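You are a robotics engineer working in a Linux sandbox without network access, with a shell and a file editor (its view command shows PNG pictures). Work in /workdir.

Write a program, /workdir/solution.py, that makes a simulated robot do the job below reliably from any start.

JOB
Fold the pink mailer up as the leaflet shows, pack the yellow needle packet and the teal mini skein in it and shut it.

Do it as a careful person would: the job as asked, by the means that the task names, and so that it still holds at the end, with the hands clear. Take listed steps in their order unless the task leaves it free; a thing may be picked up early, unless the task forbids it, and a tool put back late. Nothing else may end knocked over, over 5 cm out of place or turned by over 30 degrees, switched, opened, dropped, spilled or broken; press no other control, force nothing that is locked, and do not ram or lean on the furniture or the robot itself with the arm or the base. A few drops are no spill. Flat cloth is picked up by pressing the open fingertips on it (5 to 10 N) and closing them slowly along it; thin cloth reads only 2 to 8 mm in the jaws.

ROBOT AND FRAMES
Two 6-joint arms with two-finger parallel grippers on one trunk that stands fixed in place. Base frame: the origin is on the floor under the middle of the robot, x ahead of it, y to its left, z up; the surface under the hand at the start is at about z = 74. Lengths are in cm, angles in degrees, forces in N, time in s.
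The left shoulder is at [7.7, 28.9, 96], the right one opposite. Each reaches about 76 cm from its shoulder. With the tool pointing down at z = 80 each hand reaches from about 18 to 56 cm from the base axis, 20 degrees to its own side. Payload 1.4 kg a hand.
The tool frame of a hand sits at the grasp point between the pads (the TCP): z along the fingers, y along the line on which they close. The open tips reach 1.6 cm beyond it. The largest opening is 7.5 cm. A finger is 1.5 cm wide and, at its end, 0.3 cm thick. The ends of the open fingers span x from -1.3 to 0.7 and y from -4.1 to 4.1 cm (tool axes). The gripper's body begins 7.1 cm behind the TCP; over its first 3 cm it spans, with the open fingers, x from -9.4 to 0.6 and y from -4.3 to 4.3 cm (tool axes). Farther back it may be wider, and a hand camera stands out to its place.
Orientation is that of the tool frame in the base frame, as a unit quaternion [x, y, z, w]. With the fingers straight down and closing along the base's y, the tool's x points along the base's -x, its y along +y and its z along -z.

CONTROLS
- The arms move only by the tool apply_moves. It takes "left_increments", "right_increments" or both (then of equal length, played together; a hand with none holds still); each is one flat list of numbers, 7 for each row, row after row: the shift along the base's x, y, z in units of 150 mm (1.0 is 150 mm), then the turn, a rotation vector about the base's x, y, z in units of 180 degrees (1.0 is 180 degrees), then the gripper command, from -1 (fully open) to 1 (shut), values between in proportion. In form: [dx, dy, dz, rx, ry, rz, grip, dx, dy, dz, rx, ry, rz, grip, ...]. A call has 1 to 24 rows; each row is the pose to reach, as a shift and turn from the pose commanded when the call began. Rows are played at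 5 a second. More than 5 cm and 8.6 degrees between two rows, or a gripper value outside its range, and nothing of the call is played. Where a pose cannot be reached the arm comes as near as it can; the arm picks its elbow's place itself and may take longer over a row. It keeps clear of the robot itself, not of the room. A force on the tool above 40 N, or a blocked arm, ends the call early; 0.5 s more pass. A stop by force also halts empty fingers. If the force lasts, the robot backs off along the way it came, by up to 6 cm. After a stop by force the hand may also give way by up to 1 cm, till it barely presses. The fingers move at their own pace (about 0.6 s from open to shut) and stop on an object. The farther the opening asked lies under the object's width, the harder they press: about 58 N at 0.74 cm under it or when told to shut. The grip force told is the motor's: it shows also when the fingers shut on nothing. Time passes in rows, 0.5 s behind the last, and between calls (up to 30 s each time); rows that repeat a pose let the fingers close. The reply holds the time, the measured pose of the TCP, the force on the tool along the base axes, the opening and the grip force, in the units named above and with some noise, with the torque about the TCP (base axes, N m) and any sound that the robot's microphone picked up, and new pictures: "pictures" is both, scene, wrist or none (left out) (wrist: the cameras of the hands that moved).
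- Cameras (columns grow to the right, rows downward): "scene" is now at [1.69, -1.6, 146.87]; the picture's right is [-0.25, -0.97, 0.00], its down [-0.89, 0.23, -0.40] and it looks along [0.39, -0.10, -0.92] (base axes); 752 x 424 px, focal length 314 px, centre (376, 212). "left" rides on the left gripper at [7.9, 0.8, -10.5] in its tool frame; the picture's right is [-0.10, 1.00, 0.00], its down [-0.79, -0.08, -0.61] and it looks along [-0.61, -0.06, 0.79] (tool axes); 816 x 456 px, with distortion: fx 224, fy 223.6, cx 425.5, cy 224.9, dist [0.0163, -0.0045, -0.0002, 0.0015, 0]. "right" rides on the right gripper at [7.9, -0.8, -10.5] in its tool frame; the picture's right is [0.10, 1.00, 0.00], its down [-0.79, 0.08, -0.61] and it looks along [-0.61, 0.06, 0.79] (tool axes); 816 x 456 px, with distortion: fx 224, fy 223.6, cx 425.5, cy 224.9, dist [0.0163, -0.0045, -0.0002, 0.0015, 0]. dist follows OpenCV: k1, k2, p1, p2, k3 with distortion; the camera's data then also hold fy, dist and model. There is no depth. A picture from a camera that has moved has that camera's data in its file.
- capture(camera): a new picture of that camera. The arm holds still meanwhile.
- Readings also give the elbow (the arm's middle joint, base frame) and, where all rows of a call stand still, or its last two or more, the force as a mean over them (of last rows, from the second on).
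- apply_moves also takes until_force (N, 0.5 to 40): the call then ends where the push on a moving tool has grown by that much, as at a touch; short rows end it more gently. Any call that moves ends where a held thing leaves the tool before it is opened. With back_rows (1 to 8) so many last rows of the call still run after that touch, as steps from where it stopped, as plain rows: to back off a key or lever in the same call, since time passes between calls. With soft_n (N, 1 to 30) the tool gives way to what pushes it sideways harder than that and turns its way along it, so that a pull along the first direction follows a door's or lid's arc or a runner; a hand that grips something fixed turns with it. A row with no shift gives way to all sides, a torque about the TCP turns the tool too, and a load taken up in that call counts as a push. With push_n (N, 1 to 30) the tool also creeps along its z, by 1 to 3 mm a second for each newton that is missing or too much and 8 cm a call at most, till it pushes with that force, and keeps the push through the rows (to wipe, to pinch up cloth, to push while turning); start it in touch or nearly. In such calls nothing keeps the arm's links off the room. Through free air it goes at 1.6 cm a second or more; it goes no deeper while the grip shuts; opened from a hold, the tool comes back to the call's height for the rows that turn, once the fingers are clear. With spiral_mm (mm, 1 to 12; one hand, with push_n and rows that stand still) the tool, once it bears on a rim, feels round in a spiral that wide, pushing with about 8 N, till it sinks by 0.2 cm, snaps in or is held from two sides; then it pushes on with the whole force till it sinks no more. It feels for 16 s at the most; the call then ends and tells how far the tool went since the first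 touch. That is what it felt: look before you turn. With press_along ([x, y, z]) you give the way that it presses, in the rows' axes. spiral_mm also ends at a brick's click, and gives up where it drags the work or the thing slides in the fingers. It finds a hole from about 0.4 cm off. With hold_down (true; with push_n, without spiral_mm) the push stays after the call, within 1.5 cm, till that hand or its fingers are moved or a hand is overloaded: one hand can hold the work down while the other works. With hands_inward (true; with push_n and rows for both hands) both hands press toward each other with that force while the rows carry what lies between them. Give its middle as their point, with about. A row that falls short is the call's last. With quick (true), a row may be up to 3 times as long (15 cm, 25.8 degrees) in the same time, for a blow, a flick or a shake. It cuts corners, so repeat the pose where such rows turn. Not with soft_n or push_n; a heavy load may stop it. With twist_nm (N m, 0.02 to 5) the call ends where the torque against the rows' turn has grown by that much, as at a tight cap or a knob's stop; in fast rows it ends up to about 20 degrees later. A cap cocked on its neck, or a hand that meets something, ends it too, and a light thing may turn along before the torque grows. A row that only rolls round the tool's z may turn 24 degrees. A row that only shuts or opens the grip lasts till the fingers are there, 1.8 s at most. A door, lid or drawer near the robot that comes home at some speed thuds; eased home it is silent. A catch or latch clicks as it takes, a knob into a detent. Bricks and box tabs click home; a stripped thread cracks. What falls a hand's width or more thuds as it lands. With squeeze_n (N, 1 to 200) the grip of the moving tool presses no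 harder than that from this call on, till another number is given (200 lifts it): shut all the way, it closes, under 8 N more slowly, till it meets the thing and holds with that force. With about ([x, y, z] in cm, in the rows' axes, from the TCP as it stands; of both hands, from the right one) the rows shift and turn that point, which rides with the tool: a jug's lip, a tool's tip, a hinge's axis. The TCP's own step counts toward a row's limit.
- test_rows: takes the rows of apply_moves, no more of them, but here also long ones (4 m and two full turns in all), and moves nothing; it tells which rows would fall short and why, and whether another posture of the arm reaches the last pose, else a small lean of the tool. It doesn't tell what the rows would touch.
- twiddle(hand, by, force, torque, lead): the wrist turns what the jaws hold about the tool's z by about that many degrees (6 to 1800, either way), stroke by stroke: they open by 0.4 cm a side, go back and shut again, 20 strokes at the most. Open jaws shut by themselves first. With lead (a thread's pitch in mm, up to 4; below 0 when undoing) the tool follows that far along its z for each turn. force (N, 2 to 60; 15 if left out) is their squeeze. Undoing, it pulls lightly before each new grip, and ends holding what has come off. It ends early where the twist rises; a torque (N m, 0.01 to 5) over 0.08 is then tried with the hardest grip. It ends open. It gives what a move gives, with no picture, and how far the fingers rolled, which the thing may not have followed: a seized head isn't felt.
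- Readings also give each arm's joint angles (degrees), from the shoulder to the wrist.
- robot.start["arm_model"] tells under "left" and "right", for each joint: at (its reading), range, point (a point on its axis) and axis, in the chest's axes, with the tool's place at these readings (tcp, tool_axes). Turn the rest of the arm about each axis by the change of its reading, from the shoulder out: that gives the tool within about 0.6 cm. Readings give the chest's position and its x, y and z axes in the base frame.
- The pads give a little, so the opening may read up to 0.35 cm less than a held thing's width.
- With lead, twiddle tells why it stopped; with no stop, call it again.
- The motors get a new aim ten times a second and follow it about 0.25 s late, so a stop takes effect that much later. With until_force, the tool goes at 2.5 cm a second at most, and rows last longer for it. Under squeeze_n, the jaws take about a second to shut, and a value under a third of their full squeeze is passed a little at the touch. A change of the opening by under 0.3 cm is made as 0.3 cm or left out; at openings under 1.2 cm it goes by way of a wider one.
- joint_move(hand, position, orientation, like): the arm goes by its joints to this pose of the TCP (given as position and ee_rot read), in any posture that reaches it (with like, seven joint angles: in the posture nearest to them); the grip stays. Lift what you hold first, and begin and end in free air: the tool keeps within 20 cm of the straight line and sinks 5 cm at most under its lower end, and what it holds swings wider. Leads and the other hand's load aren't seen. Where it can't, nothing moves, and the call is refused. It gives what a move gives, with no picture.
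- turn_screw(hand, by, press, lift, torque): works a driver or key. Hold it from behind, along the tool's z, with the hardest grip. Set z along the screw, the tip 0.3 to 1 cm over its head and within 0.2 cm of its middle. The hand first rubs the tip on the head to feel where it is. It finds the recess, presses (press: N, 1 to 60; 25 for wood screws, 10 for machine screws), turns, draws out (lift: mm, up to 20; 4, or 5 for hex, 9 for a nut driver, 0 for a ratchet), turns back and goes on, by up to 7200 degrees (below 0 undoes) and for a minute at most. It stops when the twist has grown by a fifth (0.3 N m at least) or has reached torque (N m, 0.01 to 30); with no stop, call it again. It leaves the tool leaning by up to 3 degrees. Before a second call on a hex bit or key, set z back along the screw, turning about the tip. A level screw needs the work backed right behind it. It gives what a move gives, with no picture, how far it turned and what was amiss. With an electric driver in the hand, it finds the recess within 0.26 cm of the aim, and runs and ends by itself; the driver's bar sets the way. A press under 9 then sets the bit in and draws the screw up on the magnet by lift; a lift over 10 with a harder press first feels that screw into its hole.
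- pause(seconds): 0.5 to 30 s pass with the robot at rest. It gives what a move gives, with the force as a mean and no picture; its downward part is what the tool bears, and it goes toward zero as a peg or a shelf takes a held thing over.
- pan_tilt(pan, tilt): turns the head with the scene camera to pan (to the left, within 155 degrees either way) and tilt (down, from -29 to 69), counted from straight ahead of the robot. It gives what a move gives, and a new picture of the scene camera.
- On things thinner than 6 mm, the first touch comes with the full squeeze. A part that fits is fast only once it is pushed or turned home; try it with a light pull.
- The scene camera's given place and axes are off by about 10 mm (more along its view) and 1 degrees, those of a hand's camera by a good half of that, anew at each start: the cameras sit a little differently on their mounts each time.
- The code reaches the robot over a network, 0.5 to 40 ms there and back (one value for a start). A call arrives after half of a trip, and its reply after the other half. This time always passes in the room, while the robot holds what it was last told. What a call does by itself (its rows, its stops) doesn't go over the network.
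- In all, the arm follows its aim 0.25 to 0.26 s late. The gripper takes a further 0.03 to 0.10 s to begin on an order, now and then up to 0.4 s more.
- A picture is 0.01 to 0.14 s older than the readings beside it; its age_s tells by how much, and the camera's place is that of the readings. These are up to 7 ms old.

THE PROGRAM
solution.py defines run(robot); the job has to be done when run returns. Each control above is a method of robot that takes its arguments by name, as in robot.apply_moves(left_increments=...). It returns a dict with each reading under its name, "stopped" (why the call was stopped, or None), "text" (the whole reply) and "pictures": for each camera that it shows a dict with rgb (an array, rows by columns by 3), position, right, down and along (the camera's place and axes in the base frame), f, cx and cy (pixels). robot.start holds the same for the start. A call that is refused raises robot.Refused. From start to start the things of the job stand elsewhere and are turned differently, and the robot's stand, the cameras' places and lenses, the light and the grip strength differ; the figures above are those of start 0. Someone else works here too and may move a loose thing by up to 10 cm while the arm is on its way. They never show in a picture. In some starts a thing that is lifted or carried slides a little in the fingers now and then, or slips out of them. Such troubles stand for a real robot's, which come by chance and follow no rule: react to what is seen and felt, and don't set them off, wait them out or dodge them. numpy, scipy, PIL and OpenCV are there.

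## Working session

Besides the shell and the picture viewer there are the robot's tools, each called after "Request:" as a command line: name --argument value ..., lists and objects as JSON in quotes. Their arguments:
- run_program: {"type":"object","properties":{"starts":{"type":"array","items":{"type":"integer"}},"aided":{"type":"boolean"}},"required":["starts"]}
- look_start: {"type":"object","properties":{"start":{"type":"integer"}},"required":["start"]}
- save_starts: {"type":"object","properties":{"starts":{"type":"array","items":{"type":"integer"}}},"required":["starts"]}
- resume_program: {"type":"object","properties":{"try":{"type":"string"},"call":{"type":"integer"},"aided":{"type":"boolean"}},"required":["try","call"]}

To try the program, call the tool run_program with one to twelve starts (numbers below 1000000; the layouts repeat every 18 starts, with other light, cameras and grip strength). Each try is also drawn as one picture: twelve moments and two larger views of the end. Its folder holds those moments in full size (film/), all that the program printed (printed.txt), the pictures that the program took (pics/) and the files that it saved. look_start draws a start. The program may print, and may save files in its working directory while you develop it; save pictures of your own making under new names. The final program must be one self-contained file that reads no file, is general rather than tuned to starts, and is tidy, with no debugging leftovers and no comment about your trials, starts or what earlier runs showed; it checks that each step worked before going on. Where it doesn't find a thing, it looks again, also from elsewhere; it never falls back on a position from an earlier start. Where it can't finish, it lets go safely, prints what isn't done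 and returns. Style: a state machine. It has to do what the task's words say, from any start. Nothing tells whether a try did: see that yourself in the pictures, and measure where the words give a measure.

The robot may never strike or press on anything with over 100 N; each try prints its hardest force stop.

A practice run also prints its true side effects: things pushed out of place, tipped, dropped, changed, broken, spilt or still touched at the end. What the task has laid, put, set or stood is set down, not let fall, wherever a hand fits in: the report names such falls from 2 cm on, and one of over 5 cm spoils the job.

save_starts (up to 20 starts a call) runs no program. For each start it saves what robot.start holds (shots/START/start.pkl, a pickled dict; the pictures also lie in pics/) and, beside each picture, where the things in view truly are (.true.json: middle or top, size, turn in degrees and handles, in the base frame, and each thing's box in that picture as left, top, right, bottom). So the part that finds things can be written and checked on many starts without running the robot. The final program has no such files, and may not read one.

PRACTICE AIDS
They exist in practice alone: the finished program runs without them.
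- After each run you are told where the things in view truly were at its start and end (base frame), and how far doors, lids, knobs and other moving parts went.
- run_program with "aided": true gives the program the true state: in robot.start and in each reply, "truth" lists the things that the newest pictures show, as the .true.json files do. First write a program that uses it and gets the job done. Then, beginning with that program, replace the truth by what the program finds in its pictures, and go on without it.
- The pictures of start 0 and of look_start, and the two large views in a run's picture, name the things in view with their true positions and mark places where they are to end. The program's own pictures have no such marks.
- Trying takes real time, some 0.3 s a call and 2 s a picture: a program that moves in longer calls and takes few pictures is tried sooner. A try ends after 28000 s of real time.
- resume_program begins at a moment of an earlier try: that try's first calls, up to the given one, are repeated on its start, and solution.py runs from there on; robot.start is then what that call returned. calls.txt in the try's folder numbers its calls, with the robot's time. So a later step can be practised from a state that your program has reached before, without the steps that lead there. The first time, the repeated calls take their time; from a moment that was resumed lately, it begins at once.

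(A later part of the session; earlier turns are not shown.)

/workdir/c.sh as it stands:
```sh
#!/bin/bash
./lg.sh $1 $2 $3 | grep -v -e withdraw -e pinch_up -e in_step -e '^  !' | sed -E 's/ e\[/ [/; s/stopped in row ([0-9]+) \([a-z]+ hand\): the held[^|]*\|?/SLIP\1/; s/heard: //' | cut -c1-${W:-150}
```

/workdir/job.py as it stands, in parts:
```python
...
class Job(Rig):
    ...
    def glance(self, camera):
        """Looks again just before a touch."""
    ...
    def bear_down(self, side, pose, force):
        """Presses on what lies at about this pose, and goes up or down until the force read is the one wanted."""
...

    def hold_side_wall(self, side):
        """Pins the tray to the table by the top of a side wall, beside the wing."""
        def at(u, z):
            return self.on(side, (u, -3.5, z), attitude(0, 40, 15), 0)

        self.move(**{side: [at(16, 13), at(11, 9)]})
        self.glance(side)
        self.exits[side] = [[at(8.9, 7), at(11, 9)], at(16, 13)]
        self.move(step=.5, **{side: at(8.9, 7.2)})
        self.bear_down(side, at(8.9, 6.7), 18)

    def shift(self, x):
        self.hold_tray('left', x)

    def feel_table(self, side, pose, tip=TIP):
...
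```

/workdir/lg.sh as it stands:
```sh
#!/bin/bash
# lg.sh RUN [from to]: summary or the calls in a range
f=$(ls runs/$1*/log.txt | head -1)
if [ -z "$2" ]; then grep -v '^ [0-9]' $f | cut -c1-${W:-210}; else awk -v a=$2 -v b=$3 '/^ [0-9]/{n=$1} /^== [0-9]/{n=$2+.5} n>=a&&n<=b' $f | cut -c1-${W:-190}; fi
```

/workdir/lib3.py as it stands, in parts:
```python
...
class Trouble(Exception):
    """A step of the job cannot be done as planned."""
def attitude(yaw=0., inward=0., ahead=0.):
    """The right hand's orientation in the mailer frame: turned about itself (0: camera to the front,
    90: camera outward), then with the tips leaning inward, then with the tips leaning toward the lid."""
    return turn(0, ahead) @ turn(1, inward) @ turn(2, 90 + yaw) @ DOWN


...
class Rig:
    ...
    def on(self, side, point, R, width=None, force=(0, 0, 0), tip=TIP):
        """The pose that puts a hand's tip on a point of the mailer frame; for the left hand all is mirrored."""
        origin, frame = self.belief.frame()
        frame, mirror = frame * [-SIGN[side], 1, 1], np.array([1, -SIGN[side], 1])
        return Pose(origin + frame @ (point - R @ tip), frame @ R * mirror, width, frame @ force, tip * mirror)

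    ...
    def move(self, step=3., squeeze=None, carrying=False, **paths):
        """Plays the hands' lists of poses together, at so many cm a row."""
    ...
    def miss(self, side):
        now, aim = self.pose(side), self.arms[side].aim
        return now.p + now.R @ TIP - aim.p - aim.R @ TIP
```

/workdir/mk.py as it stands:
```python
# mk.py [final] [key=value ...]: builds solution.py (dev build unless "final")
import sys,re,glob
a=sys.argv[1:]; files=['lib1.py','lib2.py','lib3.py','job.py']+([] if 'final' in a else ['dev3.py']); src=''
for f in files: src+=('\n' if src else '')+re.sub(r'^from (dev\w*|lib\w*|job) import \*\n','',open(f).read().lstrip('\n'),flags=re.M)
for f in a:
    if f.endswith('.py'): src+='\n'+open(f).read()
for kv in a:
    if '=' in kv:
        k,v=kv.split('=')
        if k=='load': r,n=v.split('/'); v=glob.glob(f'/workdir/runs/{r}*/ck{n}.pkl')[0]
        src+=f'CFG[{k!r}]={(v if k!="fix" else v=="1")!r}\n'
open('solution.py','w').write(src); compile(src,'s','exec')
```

```bash
cd /workdir && ./c.sh 098 0 700
```

```text
== 480 reopen [ 36.2   0.  -91. ] front=91 back=91 lid=54 flap=67 RW=95 LW=93 t=969
 481 hold_side_wall:5 L[-11.2 -4.2 8.8] [-0.2 -0.7 -0.2] f[0 1 0] w0.0 [36.2 0. -91. ] front=91 back=91 lid=54 flap=67 RFE=90 RBE=90 RO=90 RT=90 RI=90
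 glance err[-0.3 -0.1 0.8] lid=57/54
 484 hold_side_wall:8 L[-8.9 -3.6 7.2] [-0. -0.1 -0. ] f[-1 1 1] w0.0 
 485 bear_down:4 L[-9.4 -3.6 6.6] [-0.5 -0.1 -0.1] f[0 -2 0] w0.0 
 486 bear_down:4 L[-9.8 -3.9 5.9] [-0.9 -0.4 -0.8] f[0 0 0] w0.0 
 487 bear_down:4 L[-10.4 -4.1 5.3] [-1.5 -0.6 -1.4] f[-1 -1 0] w0.0 
 488 bear_down:4 L[-11. -4.4 4.8] [-2.1 -0.9 -1.9] f[0 -1 1] w0.0 
 489 bear_down:4 L[-11.3 -4.6 4.4] [-2.4 -1.1 -2.3] f[-1 0 0] w0.0 
 490 bear_down:4 L[-11.4 -4.8 4.1] [-2.5 -1.3 -2.3] f[-1 -1 1] w0.0 
 491 bear_down:4 L[-11.5 -4.9 3.7] [-2.6 -1.4 -2.4] f[0 -1 2] w0.0 
 492 reopen:11 R[18.9 -1.4 17.4] [9.6 7.8 3.1] f[0 -1 0] w7.5 
 493 reopen:11 R[18.3 -1.4 19.3] [9. 7.9 5. ] f[0 1 0] w7.5 
 494 reopen:11 R[14.8 -4.3 17.3] [5.4 5. 3. ] f[0 1 1] w7.5 
 495 reopen:11 R[11.5 -8.1 14.7] [2.1 1.2 0.4] f[0 0 0] w7.5 
 496 reopen:11 R[8.3 -8.2 16.6] [-1. 1. 2.3] f[1 0 1] w7.5 
 glance err[-0.3 -0.1 0.5] lid=57/54
 499 reopen:13 R[4.2 -5.9 11.2] [0.2 -0.1 -0.3] f[2 0 0] w7.5 
 500 reopen:14 R[3.9 -5. 13. ] [-0.1 -19. -3.3] f[-1 -1 -1] w4.8 lid=45 
 501 reopen:14 R[3.9 -3.6 15.1] [-0.1 -17.5 -1.3] f[0 0 -1] w4.2 [36.5 0. -90. ] t2 lid=38 
 502 reopen:14 R[4. -1.3 17. ] [-0. -15.2 0.7] f[1 -1 0] w3.4 [36.7 -0.1 -89. ] t11 flap=65 
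 503 reopen:14 R[4. 1.1 18.3] [0. -12.9 2. ] f[0 -1 0] w2.4 [37. -0.1 -89. ] t20 flap=63 
 504 reopen:14 R[4.1 3.8 19.1] [0.1 -10.2 2.8] f[0 -2 -1] w1.3 [37.5 -0.1 -89. ] t31 
 505 reopen:14 R[3.9 6.6 19.2] [-0.1 -7.3 2.9] f[0 -2 0] w0.3 [37.7 0. -90. ] t47 lid=44 flap=54 SLIP4
 506 reopen:14 L[-11.4 -4.9 3.6] [-2.6 -1.4 -2.5] f[0 0 1] w0.0 R[3.9 6.6 19.2] e[-0.1 -7.4 2.9] f[0 0 1] w0.3 [37.7 0. -90. ] t47 
 507 reopen:14 R[4. 8.8 19. ] [-0. -5.1 2.7] f[0 -1 1] w0.2 [38.1 0. -90. ] t53 
 508 reopen:14 R[3.9 10.6 18.6] [-0.1 -3.4 2.3] f[0 -1 0] w0.2 [38.2 0. -90. ] t59 
 509 reopen:14 R[3.9 12.1 17.8] [-0.1 -1.8 1.5] f[0 -1 0] w0.2 [37.9 0.1 -90. ] t66 
 510 reopen:14 R[3.9 13.3 16.9] [-0.1 -0.7 0.6] f[1 -2 -1] w0.2 [37.8 0.1 -91. ] t73 
 511 reopen:14 R[4.1 14.1 16.3] [0.1 0.2 0. ] f[0 -1 0] w0.2 [37.8 0. -91. ] t76 flap=49 
 512 reopen:15 [37.7 -0.1 -91. ] t76 
 513 reopen:16 R[4.1 5.2 19.1] [0.1 -0.1 -0.1] f[-1 2 0] w0.8 [44.9 -0.6 -90. ] t136 lid=45 flap=60 
 514 reopen:17 R[10.2 1.8 22.9] [-8.8 1.8 2.9] f[-2 0 0] w5.0 [44.9 -0.6 -90. ] t136 
 515 reopen:17 R[13.4 1.2 21.6] [-5.6 1.2 1.6] f[0 -1 -1] w5.0 [44.9 -0.6 -90. ] t136 
 516 reopen:17 R[16.5 0.9 20.7] [-2.5 0.9 0.7] f[-1 -1 0] w5.0 [44.9 -0.6 -90. ] t136 
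 517 reopen:17 R[19. 0.4 20. ] [-0. 0.4 -0. ] f[0 -1 -1] w5.0 [44.9 -0.6 -90. ] t136 
 BAD review err[2.4 0.4 3.6] lid=23/45 flap=52/60 LW=95/93 skein[-9.9 -0.1 -7. ] packet[-11.5 0.7 1. ]
== 527 reopen [ 44.9  -0.6 -90. ] front=91 back=90 lid=45 flap=60 RW=95 LW=93 t=1045
 528 hold_side_wall:5 L[-11.2 -4. 8.9] [-0.2 -0.5 -0.1] f[0 0 0] w0.0 [44.9 -0.6 -90. ] t136 
 BAD glance err[ 3. -0.1 3.4] flap=52/60 LW=95/93
 533 hold_side_wall:8 L[-9. -3.5 7.2] [-0.1 -0. 0. ] f[0 -1 1] w0.0 [44.8 -1.3 -88. ] t136 
 534 bear_down:4 L[-9.3 -3.7 6.4] [-0.4 -0.2 -0.3] f[0 0 1] w0.0 [44.8 -1.3 -88. ] t136 
 535 bear_down:4 L[-9.9 -4. 5.6] [-1. -0.5 -1.1] f[-1 -1 1] w0.0 [44.8 -1.3 -88. ] t136 
 536 bear_down:4 L[-10.3 -4.2 5. ] [-1.4 -0.7 -1.7] f[0 0 0] w0.0 [44.8 -1.3 -88. ] t136 
 537 bear_down:4 L[-10.9 -4.5 4.3] [-2. -1. -2.4] f[0 -1 1] w0.0 [44.8 -1.3 -88. ] t136 
 538 bear_down:4 L[-11.2 -4.7 3.9] [-2.3 -1.2 -2.8] f[0 -1 0] w0.0 [44.8 -1.3 -88. ] t136 
 539 bear_down:4 L[-11.3 -4.9 3.6] [-2.4 -1.4 -2.8] f[1 0 1] w0.0 [44.8 -1.3 -88. ] t136 
 540 bear_down:4 L[-11.4 -5. 3.3] [-2.5 -1.5 -2.8] f[0 0 0] w0.0 [44.8 -1.3 -88. ] t136 
 541 reopen:11 R[18.1 -9.7 16.6] [8.8 -5.4 -4.2] f[0 -1 0] w7.5 [44.8 -1.3 -88. ] t136 
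 542 reopen:11 R[18.7 -1.4 19.4] [9.3 2.8 -1.4] f[0 -2 0] w7.5 [44.8 -1.3 -88. ] t136 
 543 reopen:11 R[16.4 -1.8 20. ] [7. 2.4 -0.8] f[0 3 1] w7.5 [44.8 -1.3 -88. ] t136 
 544 reopen:11 R[13. -3.2 20. ] [3.6 1. -0.7] f[0 1 1] w7.5 [44.8 -1.3 -88. ] t136 
 545 reopen:11 R[9.5 -4.8 20. ] [0.1 -0.5 -0.8] f[0 2 -1] w7.5 [44.8 -1.3 -88. ] t136 
 BAD glance err[1.7 0.8 0.3] flap=52/60 LW=95/93
 550 reopen:13 R[4.1 -0.9 17.7] [0.1 -0.1 -0.2] f[2 -1 0] w7.5 [44.8 -1.3 -88. ] t136 
 551 reopen:14 R[4.1 -0.6 17.9] [0.1 -15.2 1.5] f[0 1 0] w2.2 [44.8 -1.3 -88. ] t136 
 552 reopen:14 R[4. 2. 19.1] [0. -12.5 2.7] f[0 -2 1] w0.9 [44.8 -1.3 -88. ] t136 
 553 reopen:14 R[4. 4.6 19.7] [-0. -10. 3.3] f[1 -2 0] w0.0 [44.8 -1.3 -88. ] t136 
 554 reopen:14 R[4. 6.1 19.7] [0. -8.5 3.3] f[0 -2 -1] w0.0 [44.8 -1.3 -88. ] t136 
 555 reopen:14 R[3.9 7.3 19.7] [-0.1 -7.3 3.3] f[1 -2 0] w0.0 [44.8 -1.3 -88. ] t136 
 556 reopen:14 R[3.9 8.6 19.5] [-0.1 -6. 3.1] f[0 -2 -1] w0.0 [44.8 -1.3 -88. ] t136 
 557 reopen:14 R[3.9 9.8 19.3] [-0.1 -4.8 2.9] f[1 -3 0] w0.0 [44.8 -1.3 -88. ] t136 
 558 reopen:14 R[4. 10.6 18.9] [-0. -4. 2.5] f[1 -3 0] w0.0 [44.8 -1.3 -88. ] t136 
 559 reopen:14 R[4. 11.4 18.7] [0. -3.2 2.3] f[0 -3 -2] w0.0 [44.8 -1.3 -88. ] t136 
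 560 reopen:14 R[4.1 12. 18.1] [0.1 -2.6 1.7] f[0 -3 0] w0.0 [44.8 -1.3 -88. ] t136 
 561 reopen:14 R[3.9 13.3 17.7] [-0.1 -1.2 1.3] f[0 1 0] w0.0 [44.8 -1.3 -88. ] t136 
 562 reopen:14 R[4. 14.8 16.5] [-0. 0.2 0.1] f[1 -3 -1] w0.0 [44.8 -1.3 -88. ] t136 
 563 reopen:15 [44.8 -1.3 -88. ] t136 
 564 reopen:16 R[4. 12.1 17.7] [-0. 6.4 -1.9] f[-1 3 1] w0.0 [44.8 -1.3 -88. ] t136 
 565 reopen:16 R[4.1 10.3 18.4] [0.1 4.6 -1.2] f[0 3 0] w0.0 [44.8 -1.3 -88. ] t136 
 566 reopen:16 R[4.1 8.7 18.9] [0.1 3. -0.7] f[0 2 1] w0.0 [44.8 -1.3 -88. ] t136 
 567 reopen:16 R[4. 6.6 19.2] [-0. 0.9 -0.4] f[0 1 -1] w0.0 [44.8 -1.3 -88. ] t136 
 568 reopen:16 R[4.2 5.5 19.3] [0.2 -0.2 -0.4] f[-1 2 0] w0.0 [44.8 -1.3 -88. ] t136 
 569 reopen:17 R[10.2 2.4 23.4] [-8.8 2.4 3.4] f[-1 2 0] w5.0 [44.8 -1.3 -88. ] t136 
 570 reopen:17 R[13.7 1.9 22.3] [-5.3 1.9 2.3] f[0 -2 -1] w5.0 [44.8 -1.3 -88. ] t136 
 571 reopen:17 R[17.2 1. 20.7] [-1.8 1. 0.7] f[0 -2 0] w5.0 [44.8 -1.3 -88. ] t136 
 572 reopen:17 R[19. 0.5 20.1] [0. 0.5 0.1] f[0 -2 1] w5.0 [44.8 -1.3 -88. ] t136 
 BAD review err[ 3.2 -0.3 179. ] back=88/90 flap=55/60 LW=95/93 skein[-9.9 -0.1 -7. ] packet[-11.5 0.7 1. ]
== 580 press_lid [ 44.8  -1.3 -88. ] front=91 back=90 lid=45 flap=60 RW=95 LW=93 t=1127
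press_lid was cut short: the right arm cannot reach [48. 13. 93.]
 581 back_off:5 L[22. 6.8 21.9] [-0.1 -0.1 0.2] f[-1 0 0] w7.5 [44.8 -1.3 -88. ] t136 
 582 back_off:5 R[-19.5 7.5 21.7] [0. -0.1 0. ] f[0 1 -1] w7.5 [44.8 -1.3 -88. ] t136 
 BAD review err[ 3. -0.6 179.1] back=88/90 flap=52/60 LW=96/93 skein[-9.9 -0.1 -7. ] packet[-11.5 0.7 1. ]
== 588 press_lid [ 44.8  -1.3 -88. ] front=91 back=90 lid=45 flap=60 RW=95 LW=93 t=1137
press_lid was cut short: the right arm cannot reach [48. 13. 93.]
 589 back_off:5 L[21.1 6.1 21.4] [-0.1 -0.1 0. ] f[0 0 -1] w7.5 [44.8 -1.3 -88. ] t136 
 590 back_off:5 R[-20.2 6.9 21.6] [0. -0.2 0.1] f[0 -1 -1] w7.5 [44.8 -1.3 -88. ] t136 
 BAD review err[ 3.2 0.4 -179.7] back=87/90 flap=53/60 LW=95/93 skein[-9.9 -0.1 -7. ] packet[-11.5 0.7 1. ]
== 596 press_lid [ 44.8  -1.3 -88. ] front=91 back=90 lid=45 flap=60 RW=95 LW=93 t=1146
press_lid was cut short: the right arm cannot reach [47. 14. 93.]
 597 back_off:5 L[19.9 6.1 21.5] [-0. -0.2 0. ] f[0 0 -1] w7.5 [44.8 -1.3 -88. ] t136 
 598 back_off:5 R[-21.3 7.4 21.6] [0.1 -0.3 0.1] f[1 1 0] w7.5 [44.8 -1.3 -88. ] t136 
 BAD review err[ 3.3 -0.2 -179.8] back=87/90 flap=54/60 LW=95/93 skein[-9.9 -0.1 -7. ] packet[-11.5 0.7 1. ]
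== 604 press_lid [ 44.8  -1.3 -88. ] front=91 back=90 lid=45 flap=60 RW=95 LW=93 t=1155
press_lid was cut short: the right arm cannot reach [47. 13. 93.]
 605 back_off:5 L[21.6 6.1 21.4] [0. -0.2 0.1] f[0 -1 -1] w7.5 [44.8 -1.3 -88. ] t136 
 606 back_off:5 R[-19.7 7.5 21.4] [0.1 -0.2 0. ] f[1 0 0] w7.5 [44.8 -1.3 -88. ] t136 
 BAD review err[ 3.3 0.3 -179. ] back=87/90 flap=54/60 LW=95/93 skein[-9.9 -0.1 -7. ] packet[-11.5 0.7 1. ]
== 612 press_lid [ 44.8  -1.3 -88. ] front=91 back=90 lid=45 flap=60 RW=95 LW=93 t=1164
press_lid was cut short: the right arm cannot reach [47. 14. 93.]
 613 back_off:5 L[20.6 5.7 21.4] [-0. -0.3 0.1] f[0 0 -1] w7.5 [44.8 -1.3 -88. ] t136 
 614 back_off:5 R[-20.9 7.9 21.5] [-0.1 -0.1 0. ] f[0 -1 -1] w7.5 [44.8 -1.3 -88. ] t136 
 BAD review err[ 3.2 0.4 -179.4] back=86/90 flap=84/60 LW=95/93 skein[-9.9 -0.1 -7. ] packet[-11.5 0.7 1. ]
Gave up at the step press_lid - not done: shutting the lid
== end 620 [ 44.8  -1.3 -88. ] base=0 front=91 back=90 lid=45 flap=60 RFE=90 RBE=90 RO=90 RT=90 RI=90 RW=95 LFE=90 LBE=90 LO=90 LT=92 LI=88 LW=93 t=11
```

```bash
cd /workdir && python3 - <<'P'
s=open('job.py').read()
a=s.index('    def hold_side_wall'); b=s.index('    def shift(self')
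s=s[:a]+'''    def hold_side_wall(self, side):
        """Pins the tray to the table with the fingertips in the corner between a side wall's top and the wing."""
        def at(u, z):
            return self.on(side, (u, -3.5, z), attitude(0, 32, 10), 0)

        self.move(**{side: [at(16, 13), at(11, 9)]})
        self.glance(side)
        self.exits[side] = [[at(8.4, 7), at(11, 9)], at(16, 13)]
        self.move(step=.4, **{side: [at(8.3, 7.4), at(8.3, 6.2)]})
        self.bear_down(side, at(8.3, 6.5), 18)
        if self.reading[side + '_force'][2] < 10 or self.miss(side)[2] < -1.5:
            raise Trouble('the fingertips are not on the side wall')

'''+s[b:]
open('job.py','w').write(s)
P
mkdir -p keep && cp runs/094_start46/ck480.pkl keep/ && python3 mk.py fix=0 load=094_start46/480 split=6 tries=2
```

```text
(no output)
```

Request:
resume_program --try "098_start46" --call 480 --aided true

```text
start 46: the program ran to its end; ended at 1087 s after 62 calls; force stops 0; side effects: none; picture: runs/099_start46/film.png
truly, at the start (base frame, cm): pink mailer middle [44.5, 8.6, 74.1], turned -55.0 degrees; yellow needle packet middle [67.4, -16.7, 74.8], turned 169.0 degrees; pink mailer inside top [44.9, 8.8, 74.3], turned -55.0 degrees; teal mini skein middle [62.2, 34.1, 75.7], turned -27.0 degrees; pink mailer left inner wall middle [33.3, 24.4, 74.1], turned to 0.0 degrees (shut 90.0, open 0.0); pink mailer left wall top middle [35.3, 21.6, 74.1], turned to 0.0 degrees (shut 90.0, open 0.0); pink mailer left outer wall middle [37.3, 18.8, 74.1], turned to -0.0 degrees (shut 90.0, open 0.0); pink mailer left front ear middle [30.5, 12.9, 74.1], turned to -0.0 degrees (shut 90.0, open 0.0); pink mailer left back ear middle [45.0, 23.2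, 74.1], turned to 0.0 degrees (shut 90.0, open 0.0); pink mailer front wall middle [37.2, 3.4, 74.1], turned to 0.0 degrees (shut 90.0, open 0.0); pink mailer left lid wing middle [53.1, 27.6, 74.1], turned to 0.0 degrees (shut 90.0, open 0.0); pink mailer back wall middle [51.9, 13.9, 74.1], turned to -0.0 degrees (shut 90.0, open 0.0); pink mailer lid middle [59.1, 19.0, 74.1], turned to -0.0 degrees (shut 90.0, open 0.0); pink mailer right front ear middle [44.0, -6.0, 74.1], turned to -0.0 degrees (shut 90.0, open 0.0); pink mailer right outer wall middle [51.8, -1.6, 74.1], turned to -0.0 degrees (shut 90.0, open 0.0); pink mailer right back ear middle [58.5, 4.3, 74.1], turned to 0.0 degrees (shut 90.0, open 0.0)
truly, at the end (base frame, cm): pink mailer right wall top middle [35.6, -8.2, 80.5], turned to 89.2 degrees (shut 90.0, open 0.0); pink mailer left wall top middle [36.5, 9.8, 80.4], turned to 92.1 degrees (shut 90.0, open 0.0); pink mailer right outer wall middle [35.6, -8.5, 77.3], turned to 89.6 degrees (shut 90.0, open 0.0); pink mailer left outer wall middle [36.5, 10.1, 77.3], turned to 89.6 degrees (shut 90.0, open 0.0); pink mailer right inner wall middle [35.6, -7.8, 77.4], turned to 90.1 degrees (shut 90.0, open 0.0); pink mailer right lid wing middle [35.7, -7.2, 77.9], turned to 94.7 degrees (shut 90.0, open 0.0); pink mailer left lid wing middle [36.5, 8.9, 77.9], turned to 92.9 degrees (shut 90.0, open 0.0); pink mailer left inner wall middle [36.5, 9.4, 77.3], turned to 87.3 degrees (shut 90.0, open 0.0); pink mailer lid middle [36.1, 0.8, 80.2], turned to 91.1 degrees (shut 90.0, open 0.0); pink mailer front wall middle [30.1, 1.1, 77.3], turned to 89.2 degrees (shut 90.0, open 0.0); pink mailer tuck flap middle [30.4, 1.1, 77.2], turned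 to 88.5 degrees (shut 90.0, open 0.0); pink mailer back wall middle [41.9, 0.5, 77.3], turned to 91.2 degrees (shut 90.0, open 0.0)
truly, parts that move: pink mailer left inner wall turns from 90 (shut) to 0 (open) degrees: 0 at the start, 0 to 87.9 on the way, 87.3 at the end; pink mailer left wall top turns from 90 (shut) to 0 (open) degrees: 0 at the start, 0 to 92.4 on the way, 92.1 at the end; pink mailer left outer wall turns from 90 (shut) to 0 (open) degrees: -0 at the start, -0 to 89.6 on the way, 89.6 at the end; pink mailer left front ear turns from 90 (shut) to 0 (open) degrees: -0 at the start, -0 to -0 on the way, -0 at the end; pink mailer left back ear turns from 90 (shut) to 0 (open) degrees: 0 at the start, 0 to 0 on the way, 0 at the end; pink mailer front wall turns from 90 (shut) to 0 (open) degrees: 0 at the start, 0 to 90.9 on the way, 89.2 at the end; pink mailer left lid wing turns from 90 (shut) to 0 (open) degrees: 0 at the start, 0 to 93 on the way, 92.9 at the end; pink mailer back wall turns from 90 (shut) to 0 (open) degrees: -0 at the start, -0 to 91.2 on the way, 91.2 at the end
Done: the mailer is folded, packed and shut.
```

```bash
cd /workdir && ./c.sh 099 0 700 | head -70
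```

```text
== 480 reopen [ 36.2   0.  -91. ] front=91 back=91 lid=54 flap=67 RW=95 LW=93 t=969
 481 hold_side_wall:5 L[-11. -3.8 9.1] [0. -0.3 0.1] f[-1 0 1] w0.0 [36.2 0. -91. ] front=91 back=91 lid=54 flap=67 RFE=90 RBE=90 RO=90 RT=90 RI=90 RW
 glance err[-0.2 -0.1 0.6] lid=57/54
 484 hold_side_wall:8 L[-8.1 -3.6 6.3] [0.2 -0.1 0.1] f[0 -2 2] w0.0 
 485 bear_down:4 L[-8.3 -3.5 6.3] [-0. 0. -0.2] f[1 1 3] w0.0 
 486 bear_down:4 L[-8.7 -3.5 6.2] [-0.4 0. -0.3] f[2 2 7] w0.0 [36.2 0.1 -91. ] t2 
 487 bear_down:4 L[-8.8 -3.5 6.1] [-0.5 -0. -0.4] f[2 0 10] w0.0 [36.1 0.1 -91. ] t2 
 488 bear_down:4 L[-8.7 -3.5 6.1] [-0.4 -0. -0.1] f[2 -1 13] w0.0 [36.1 0.1 -91. ] t1 
 489 bear_down:4 L[-8.6 -3.5 6.1] [-0.3 -0. 0. ] f[1 0 15] w0.0 
 490 reopen:11 R[19. -0.4 19. ] [9.7 8.9 4.7] f[-1 -1 -1] w7.5 
 491 reopen:11 R[14.9 -4.8 16.9] [5.5 4.4 2.6] f[-1 1 0] w7.5 
 492 reopen:11 R[8.3 -8.4 16.1] [-1.1 0.8 1.7] f[0 0 2] w7.5 
 glance err[-0.2 -0.3 0.2] lid=57/54
 495 reopen:13 R[3.9 -5.9 11.4] [-0.1 -0.1 -0.1] f[1 0 1] w7.5 
 496 reopen:14 R[3.8 -4.3 14.2] [-0.2 -18.3 -2.1] f[-1 -1 -1] w4.5 lid=40 
 497 reopen:14 R[3.9 -1.5 16.9] [-0.1 -15.4 0.6] f[0 -1 0] w3.4 back=89 lid=24 
 498 reopen:14 R[4. 2.4 18.6] [-0. -11.5 2.3] f[1 -1 0] w1.9 lid=8 flap=62 
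 499 reopen:14 R[3.9 6.4 19.1] [-0.1 -7.6 2.8] f[0 -2 -1] w0.3 lid=-7 flap=57 
 500 reopen:14 R[3.9 9.4 18.6] [-0.1 -4.6 2.3] f[-1 -2 0] w0.2 lid=-20 flap=60 
 501 reopen:14 R[3.9 11.8 17.8] [-0.1 -2.2 1.5] f[1 -2 1] w0.2 lid=-32 
 502 reopen:14 R[3.9 13.6 16.7] [-0.1 -0.3 0.4] f[1 -2 0] w0.2 lid=-41 
 503 reopen:14 R[3.9 13.9 16.6] [-0.1 -0. 0.3] f[0 -1 0] w0.2 lid=-42 
 504 reopen:15 
 505 reopen:16 R[4.1 5.1 18.9] [0.1 -0.2 -0.2] f[-1 1 0] w0.6 back=90 lid=-1 flap=54 
 506 reopen:17 R[11.6 1.5 22.3] [-7.4 1.5 2.3] f[1 -1 -1] w5.0 flap=61 
 507 reopen:17 R[16.7 0.8 20.6] [-2.3 0.8 0.6] f[0 -2 -1] w5.0 
 508 reopen:17 R[19. 0.2 19.8] [0. 0.2 -0.2] f[0 -1 -1] w5.0 
 review err[-0.3 -0.1 0.6] packet[ 2.4 -0.6 2. ]
== 516 shut [ 36.    0.7 -92. ] front=90 back=90 flap=61 RW=95 LW=93 t=1039
 517 shut:13 R[13.6 -2.3 22.3] [13.6 -4.5 -0.4] f[0 -1 -1] w7.2 
 518 shut:13 R[2.7 1.6 22.9] [2.7 -0.7 0.3] f[0 -1 -1] w7.2 
 519 shut:13 R[0.1 2.1 22.6] [0.1 -0.2 -0. ] f[2 -2 -1] w7.2 
 glance err[-0.2 -0.1 0.7] 
 522 shut:15 R[0. 1.7 19.7] [0. 1.3 2.8] f[-1 2 1] w7.2 flap=75 
 523 shut:15 R[0.1 0.2 17.1] [0.1 -0.1 0.2] f[0 2 2] w6.9 lid=7 flap=98 
 524 shut:15 R[0.1 0. 16.6] [0.1 -0.3 -0.2] f[0 2 2] w6.9 lid=9 flap=102 
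 525 shut:16 R[0.2 -0.8 15.2] [0.2 3.5 9. ] f[-1 2 3] w5.0 [36.3 0.6 -91. ] lid=20 flap=106 
 526 shut:16 R[0.3 -1.9 13.8] [0.3 2.3 7.6] f[0 1 2] w5.3 lid=29 flap=108 
 527 shut:16 R[0.3 -2.7 12.7] [0.3 1.5 6.6] f[-1 1 3] w5.0 lid=35 flap=112 
 528 shut:16 R[0.4 -3.5 11.4] [0.4 0.8 5.2] f[-1 0 2] w4.7 lid=43 flap=116 
 529 shut:16 R[0.4 -4. 9.7] [0.4 0.2 3.5] f[0 1 2] w4.7 lid=53 
 530 shut:16 R[0.5 -4.6 7.7] [0.5 -0.3 1.5] f[0 -1 4] w4.7 lid=64 flap=114 
 531 shut:16 R[0.2 -4.3 6.2] [0.2 -0.1 -0. ] f[2 -1 6] w4.6 [36.7 0.8 -92. ] lid=70 
 532 push_lid_home:2 R[0.2 0.5 8.7] [0.2 1.6 1.9] f[1 0 2] w4.7 lid=78 flap=100 
 533 push_lid_home:2 R[0.5 -0.9 7.6] [0.5 0.2 0.8] f[0 -1 3] w7.5 [36.2 0.8 -93. ] lid=82 flap=97 
 534 push_lid_home:2 R[0.5 -1.1 6.5] [0.5 -0. -0.4] f[1 1 4] w7.5 lid=91 flap=89 
 535 push_lid_home:3 
 536 push_lid_home:4 R[-0.1 -1.1 11.6] [-0.1 0. 0. ] f[-1 0 -1] w7.5 
 review err[-0.3 0. 0.5] lid=87/91 flap=85/88 packet[ 2.4 -0.5 3. ]
Done: the mailer is folded, packed and shut.
== end 542 [ 36.1   0.8 -93. ] base=0 front=89 back=91 lid=91 flap=88 RFE=90 RBE=90 RO=90 RT=89 RI=90 RW=95 LFE=90 LBE=90 LO=90 LT=92 LI=87 LW=93 t=10
```

```bash
cd /workdir; python3 mk.py fix=0 load=094_start44/483 tries=2
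```

```text
(no output)
```

Request:
resume_program --try "094_start44" --call 483 --aided true

```text
start 44: the program ran to its end; ended at 1100 s after 67 calls; force stops 0; side effects: none; picture: runs/100_start44/film.png
truly, at the start (base frame, cm): pink mailer middle [37.1, -2.2, 74.1], turned -121.0 degrees; yellow needle packet middle [47.2, -37.4, 74.8], turned 99.0 degrees; pink mailer inside top [37.4, -2.5, 74.3], turned -121.0 degrees; teal mini skein middle [35.7, 25.6, 75.7], turned -24.0 degrees; pink mailer left front ear middle [35.5, 12.3, 74.1], turned to -0.0 degrees (shut 90.0, open 0.0); pink mailer front wall middle [29.3, 2.4, 74.1], turned to 0.0 degrees (shut 90.0, open 0.0); pink mailer left outer wall middle [43.6, 8.4, 74.1], turned to -0.0 degrees (shut 90.0, open 0.0); pink mailer left wall top middle [45.4, 11.4, 74.1], turned to 0.0 degrees (shut 90.0, open 0.0); pink mailer left inner wall middle [47.1, 14.3, 74.1], turned to 0.0 degrees (shut 90.0, open 0.0); pink mailer left back ear middle [50.7, 3.0, 74.1], turned to 0.0 degrees (shut 90.0, open 0.0); pink mailer right front ear middle [23.4, -7.5, 74.1], turned to -0.0 degrees (shut 90.0, open 0.0); pink mailer back wall middle [44.8, -7.0, 74.1], turned to -0.0 degrees (shut 90.0, open 0.0); pink mailer right outer wall middle [30.6, -12.9, 74.1], turned to -0.0 degrees (shut 90.0, open 0.0); pink mailer right wall top middle [28.7, -15.9, 74.1], turned to 0.0 degrees (shut 90.0, open 0.0); pink mailer right back ear middle [38.6, -16.8, 74.1], turned to 0.0 degrees (shut 90.0, open 0.0); pink mailer left lid wing middle [57.9, -2.6, 74.1], turned to 0.0 degrees (shut 90.0, open 0.0)
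truly, at the end (base frame, cm): pink mailer right wall top middle [37.9, -7.9, 80.5], turned to 88.2 degrees (shut 90.0, open 0.0); pink mailer left wall top middle [38.6, 10.1, 80.4], turned to 92.9 degrees (shut 90.0, open 0.0); pink mailer right outer wall middle [37.9, -8.3, 77.3], turned to 89.6 degrees (shut 90.0, open 0.0); pink mailer right lid wing middle [38.0, -6.9, 78.0], turned to 94.9 degrees (shut 90.0, open 0.0); pink mailer right inner wall middle [37.9, -7.6, 77.4], turned to 91.2 degrees (shut 90.0, open 0.0); pink mailer left outer wall middle [38.6, 10.4, 77.3], turned to 89.6 degrees (shut 90.0, open 0.0); pink mailer left lid wing middle [38.6, 9.1, 78.0], turned to 93.1 degrees (shut 90.0, open 0.0); pink mailer left inner wall middle [38.6, 9.7, 77.3], turned to 86.4 degrees (shut 90.0, open 0.0); pink mailer lid middle [38.3, 1.1, 80.3], turned to 90.0 degrees (shut 90.0, open 0.0); pink mailer tuck flap middle [32.6, 1.3, 77.4], turned to 89.6 degrees (shut 90.0, open 0.0); pink mailer front wall middle [32.3, 1.3, 77.3], turned to 89.1 degrees (shut 90.0, open 0.0); pink mailer back wall middle [44.1, 0.9, 77.3], turned to 91.2 degrees (shut 90.0, open 0.0)
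truly, parts that move: pink mailer left front ear turns from 90 (shut) to 0 (open) degrees: -0 at the start, -0 to 89.5 on the way, 89.5 at the end; pink mailer front wall turns from 90 (shut) to 0 (open) degrees: 0 at the start, 0 to 91.2 on the way, 89.1 at the end; pink mailer left outer wall turns from 90 (shut) to 0 (open) degrees: -0 at the start, -0 to 89.6 on the way, 89.6 at the end; pink mailer left wall top turns from 90 (shut) to 0 (open) degrees: 0 at the start, 0 to 93.6 on the way, 92.9 at the end; pink mailer left inner wall turns from 90 (shut) to 0 (open) degrees: 0 at the start, 0 to 88.9 on the way, 86.4 at the end; pink mailer left back ear turns from 90 (shut) to 0 (open) degrees: 0 at the start, 0 to 0 on the way, 0 at the end; pink mailer right front ear turns from 90 (shut) to 0 (open) degrees: -0 at the start, -0 to 89.5 on the way, 89.5 at the end; pink mailer back wall turns from 90 (shut) to 0 (open) degrees: -0 at the start, -0 to 91.2 on the way, 91.2 at the end
Done: the mailer is folded, packed and shut.
```

```bash
cd /workdir && ./c.sh 100 0 700 | head -70
```

```text
== 483 reopen [ 35.5   2.3 -86. ] front=90 back=90 lid=25 flap=49 RW=95 LW=93 t=945
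 484 hold_side_wall:5 L[-11. -4.2 8.8] [-0. -0.7 -0.2] f[-1 0 0] w0.0 [35.5 2.3 -86. ] front=90 back=90 lid=25 flap=49 RFE=90 RBE=90 RO=90 RT=89 RI=90
 glance err[ 0.1 -0.8 0.2] 
 487 hold_side_wall:8 L[-8.1 -3.6 6.3] [0.2 -0.1 0.1] f[0 0 4] w0.0 [35.5 2.4 -87. ] 
 488 bear_down:4 L[-8.7 -3.7 6.1] [-0.4 -0.2 -0.4] f[1 1 10] w0.0 [35.4 2.5 -87. ] t1 
 489 bear_down:4 L[-8.7 -3.6 6. ] [-0.4 -0.1 -0.2] f[1 0 15] w0.0 [35.4 2.5 -87. ] t1 
 490 bear_down:4 L[-8.7 -3.6 6. ] [-0.4 -0.1 -0.1] f[1 0 16] w0.0 LT=93 LI=88 
 491 reopen:11 R[9.5 -5.7 19.4] [0.1 -0.5 -0.8] f[0 1 1] w7.5 
 glance err[ 0.2 -1. 0.8] 
 494 reopen:13 R[3.9 -1.8 17.1] [-0.1 -0.1 -0.2] f[1 -2 1] w7.5 
 495 reopen:14 R[3.9 7.5 19.6] [-0.1 -7.2 3.2] f[0 -3 1] w0.2 [35.4 2.6 -86. ] back=89 lid=-11 flap=46 
 496 reopen:14 R[3.9 14.2 17.3] [-0.1 -0.5 0.9] f[-2 -3 0] w0.2 lid=-40 
 497 reopen:14 R[3.8 15. 17. ] [-0.2 0.3 0.6] f[-2 1 4] w0.2 lid=-42 flap=44 
 498 reopen:15 [35.4 2.6 -87. ] lid=-43 flap=46 
 499 reopen:16 R[3.9 5.5 19.7] [-0.1 -0.3 -0. ] f[-1 2 -1] w0.2 back=90 lid=-6 
 500 reopen:17 R[19. 0.5 20.1] [-0. 0.5 0.1] f[-1 -2 -1] w5.0 lid=-10 flap=49 
 review err[ 0.2 -0.8 0.6] skein[ 2.3 -3.1 2. ] packet[ 3. -2.4 3. ]
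== 508 bend_flap [ 35.1   3.1 -88. ] front=90 back=90 lid=-10 flap=49 RW=95 LW=93 t=1010
 509 hold_tray:5 L[-2.7 -6. 9.9] [-0.1 -0.1 -0.1] f[-1 -1 0] w4.0 
 glance err[ 0.2 -0.8 0.8] 
 512 hold_tray:7 L[-2.8 -6.4 3. ] [-0.2 -0.5 -0.2] f[1 0 2] w4.0 
 513 hold_tray:8 L[-2.6 -6.1 3.1] [-0. -0.2 -0.1] f[-2 -2 5] w0.2 [35. 3.1 -87. ] 
 514 hold_tray:11 L[-2.6 -5.8 3.2] [0. 0.1 -0. ] f[-1 -1 2] w0.2 [36.5 0.8 -90. ] 
 515 hold_tray:13 L[-2.7 -5.9 3. ] [-0.1 0. -0.2] f[1 1 10] w0.2 
 516 bend_flap:11 R[10.1 4.1 20.7] [0.2 -0.5 -0.8] f[0 0 2] w3.5 
 glance err[ 0.3 -0.8 0.4] 
 519 bend_flap:13 R[5. 6.8 18.8] [-0. -0.1 -0.1] f[1 -1 0] w3.5 
 520 bend_flap:14 R[4.9 6.9 18.9] [-0.1 0.1 0. ] f[1 -1 1] w0.2 flap=51 
 521 bend_flap:15 R[4.3 10.5 17.6] [-0.7 -0.4 1.5] f[2 -11 12] w0.2 [38.4 1.4 -87. ] front=87 back=85 flap=98 
 522 bend_flap:17 
 523 bend_flap:18 R[4.8 4.7 19.3] [-0.2 0.2 0.6] f[-1 2 0] w0.2 [37.3 0.8 -90. ] t3 front=91 back=90 lid=-3 flap=63 
 524 bend_flap:19 R[19. 0.4 19.9] [0. 0.4 -0.1] f[0 -1 0] w3.0 [37.2 0.8 -90. ] t2 
 review err[ 0.2 -0.8 1. ] 
== 532 shut [ 37.    0.8 -91. ] front=90 back=90 lid=-11 flap=62 RW=95 LW=93 t=1051
 533 shut:13 R[0.2 4.3 22.5] [0.2 -0.1 -0.4] f[-1 2 0] w7.2 
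 glance err[1.3 0.1 1.5] 
 538 shut:15 R[0. 2. 17.8] [0. -0.1 0.2] f[1 -1 3] w6.9 [37. 0.8 -90. ] lid=1 flap=104 
 539 shut:16 R[0.2 -2.1 13.7] [0.2 2.2 7.5] f[0 1 2] w5.1 [37.9 1. -91. ] lid=28 flap=113 
 540 shut:16 R[0.2 -4.1 9.3] [0.2 0.1 3.1] f[-2 0 1] w4.4 lid=54 flap=122 
 541 shut:16 R[0.2 -4.4 5.9] [0.2 -0.2 -0.3] f[0 -2 6] w4.5 [38.2 1.1 -91. ] lid=74 flap=121 
 542 push_lid_home:2 R[0.2 -0.8 6.8] [0.2 0.3 -0.1] f[0 0 4] w7.5 [38.3 1.1 -92. ] lid=90 flap=90 
 543 push_lid_home:3 
 544 push_lid_home:4 R[-0. -1. 11.7] [-0. 0.1 0.1] f[0 0 -1] w7.5 
 review err[ 0.1 -0.8 0.6] lid=86/90 flap=85/90
Done: the mailer is folded, packed and shut.
== end 550 [ 38.3   1.1 -92. ] base=0 front=89 back=91 lid=90 flap=90 RFE=90 RBE=90 RO=90 RT=88 RI=91 RW=95 LFE=90 LBE=90 LO=90 LT=93 LI=86 LW=93 t=11
```

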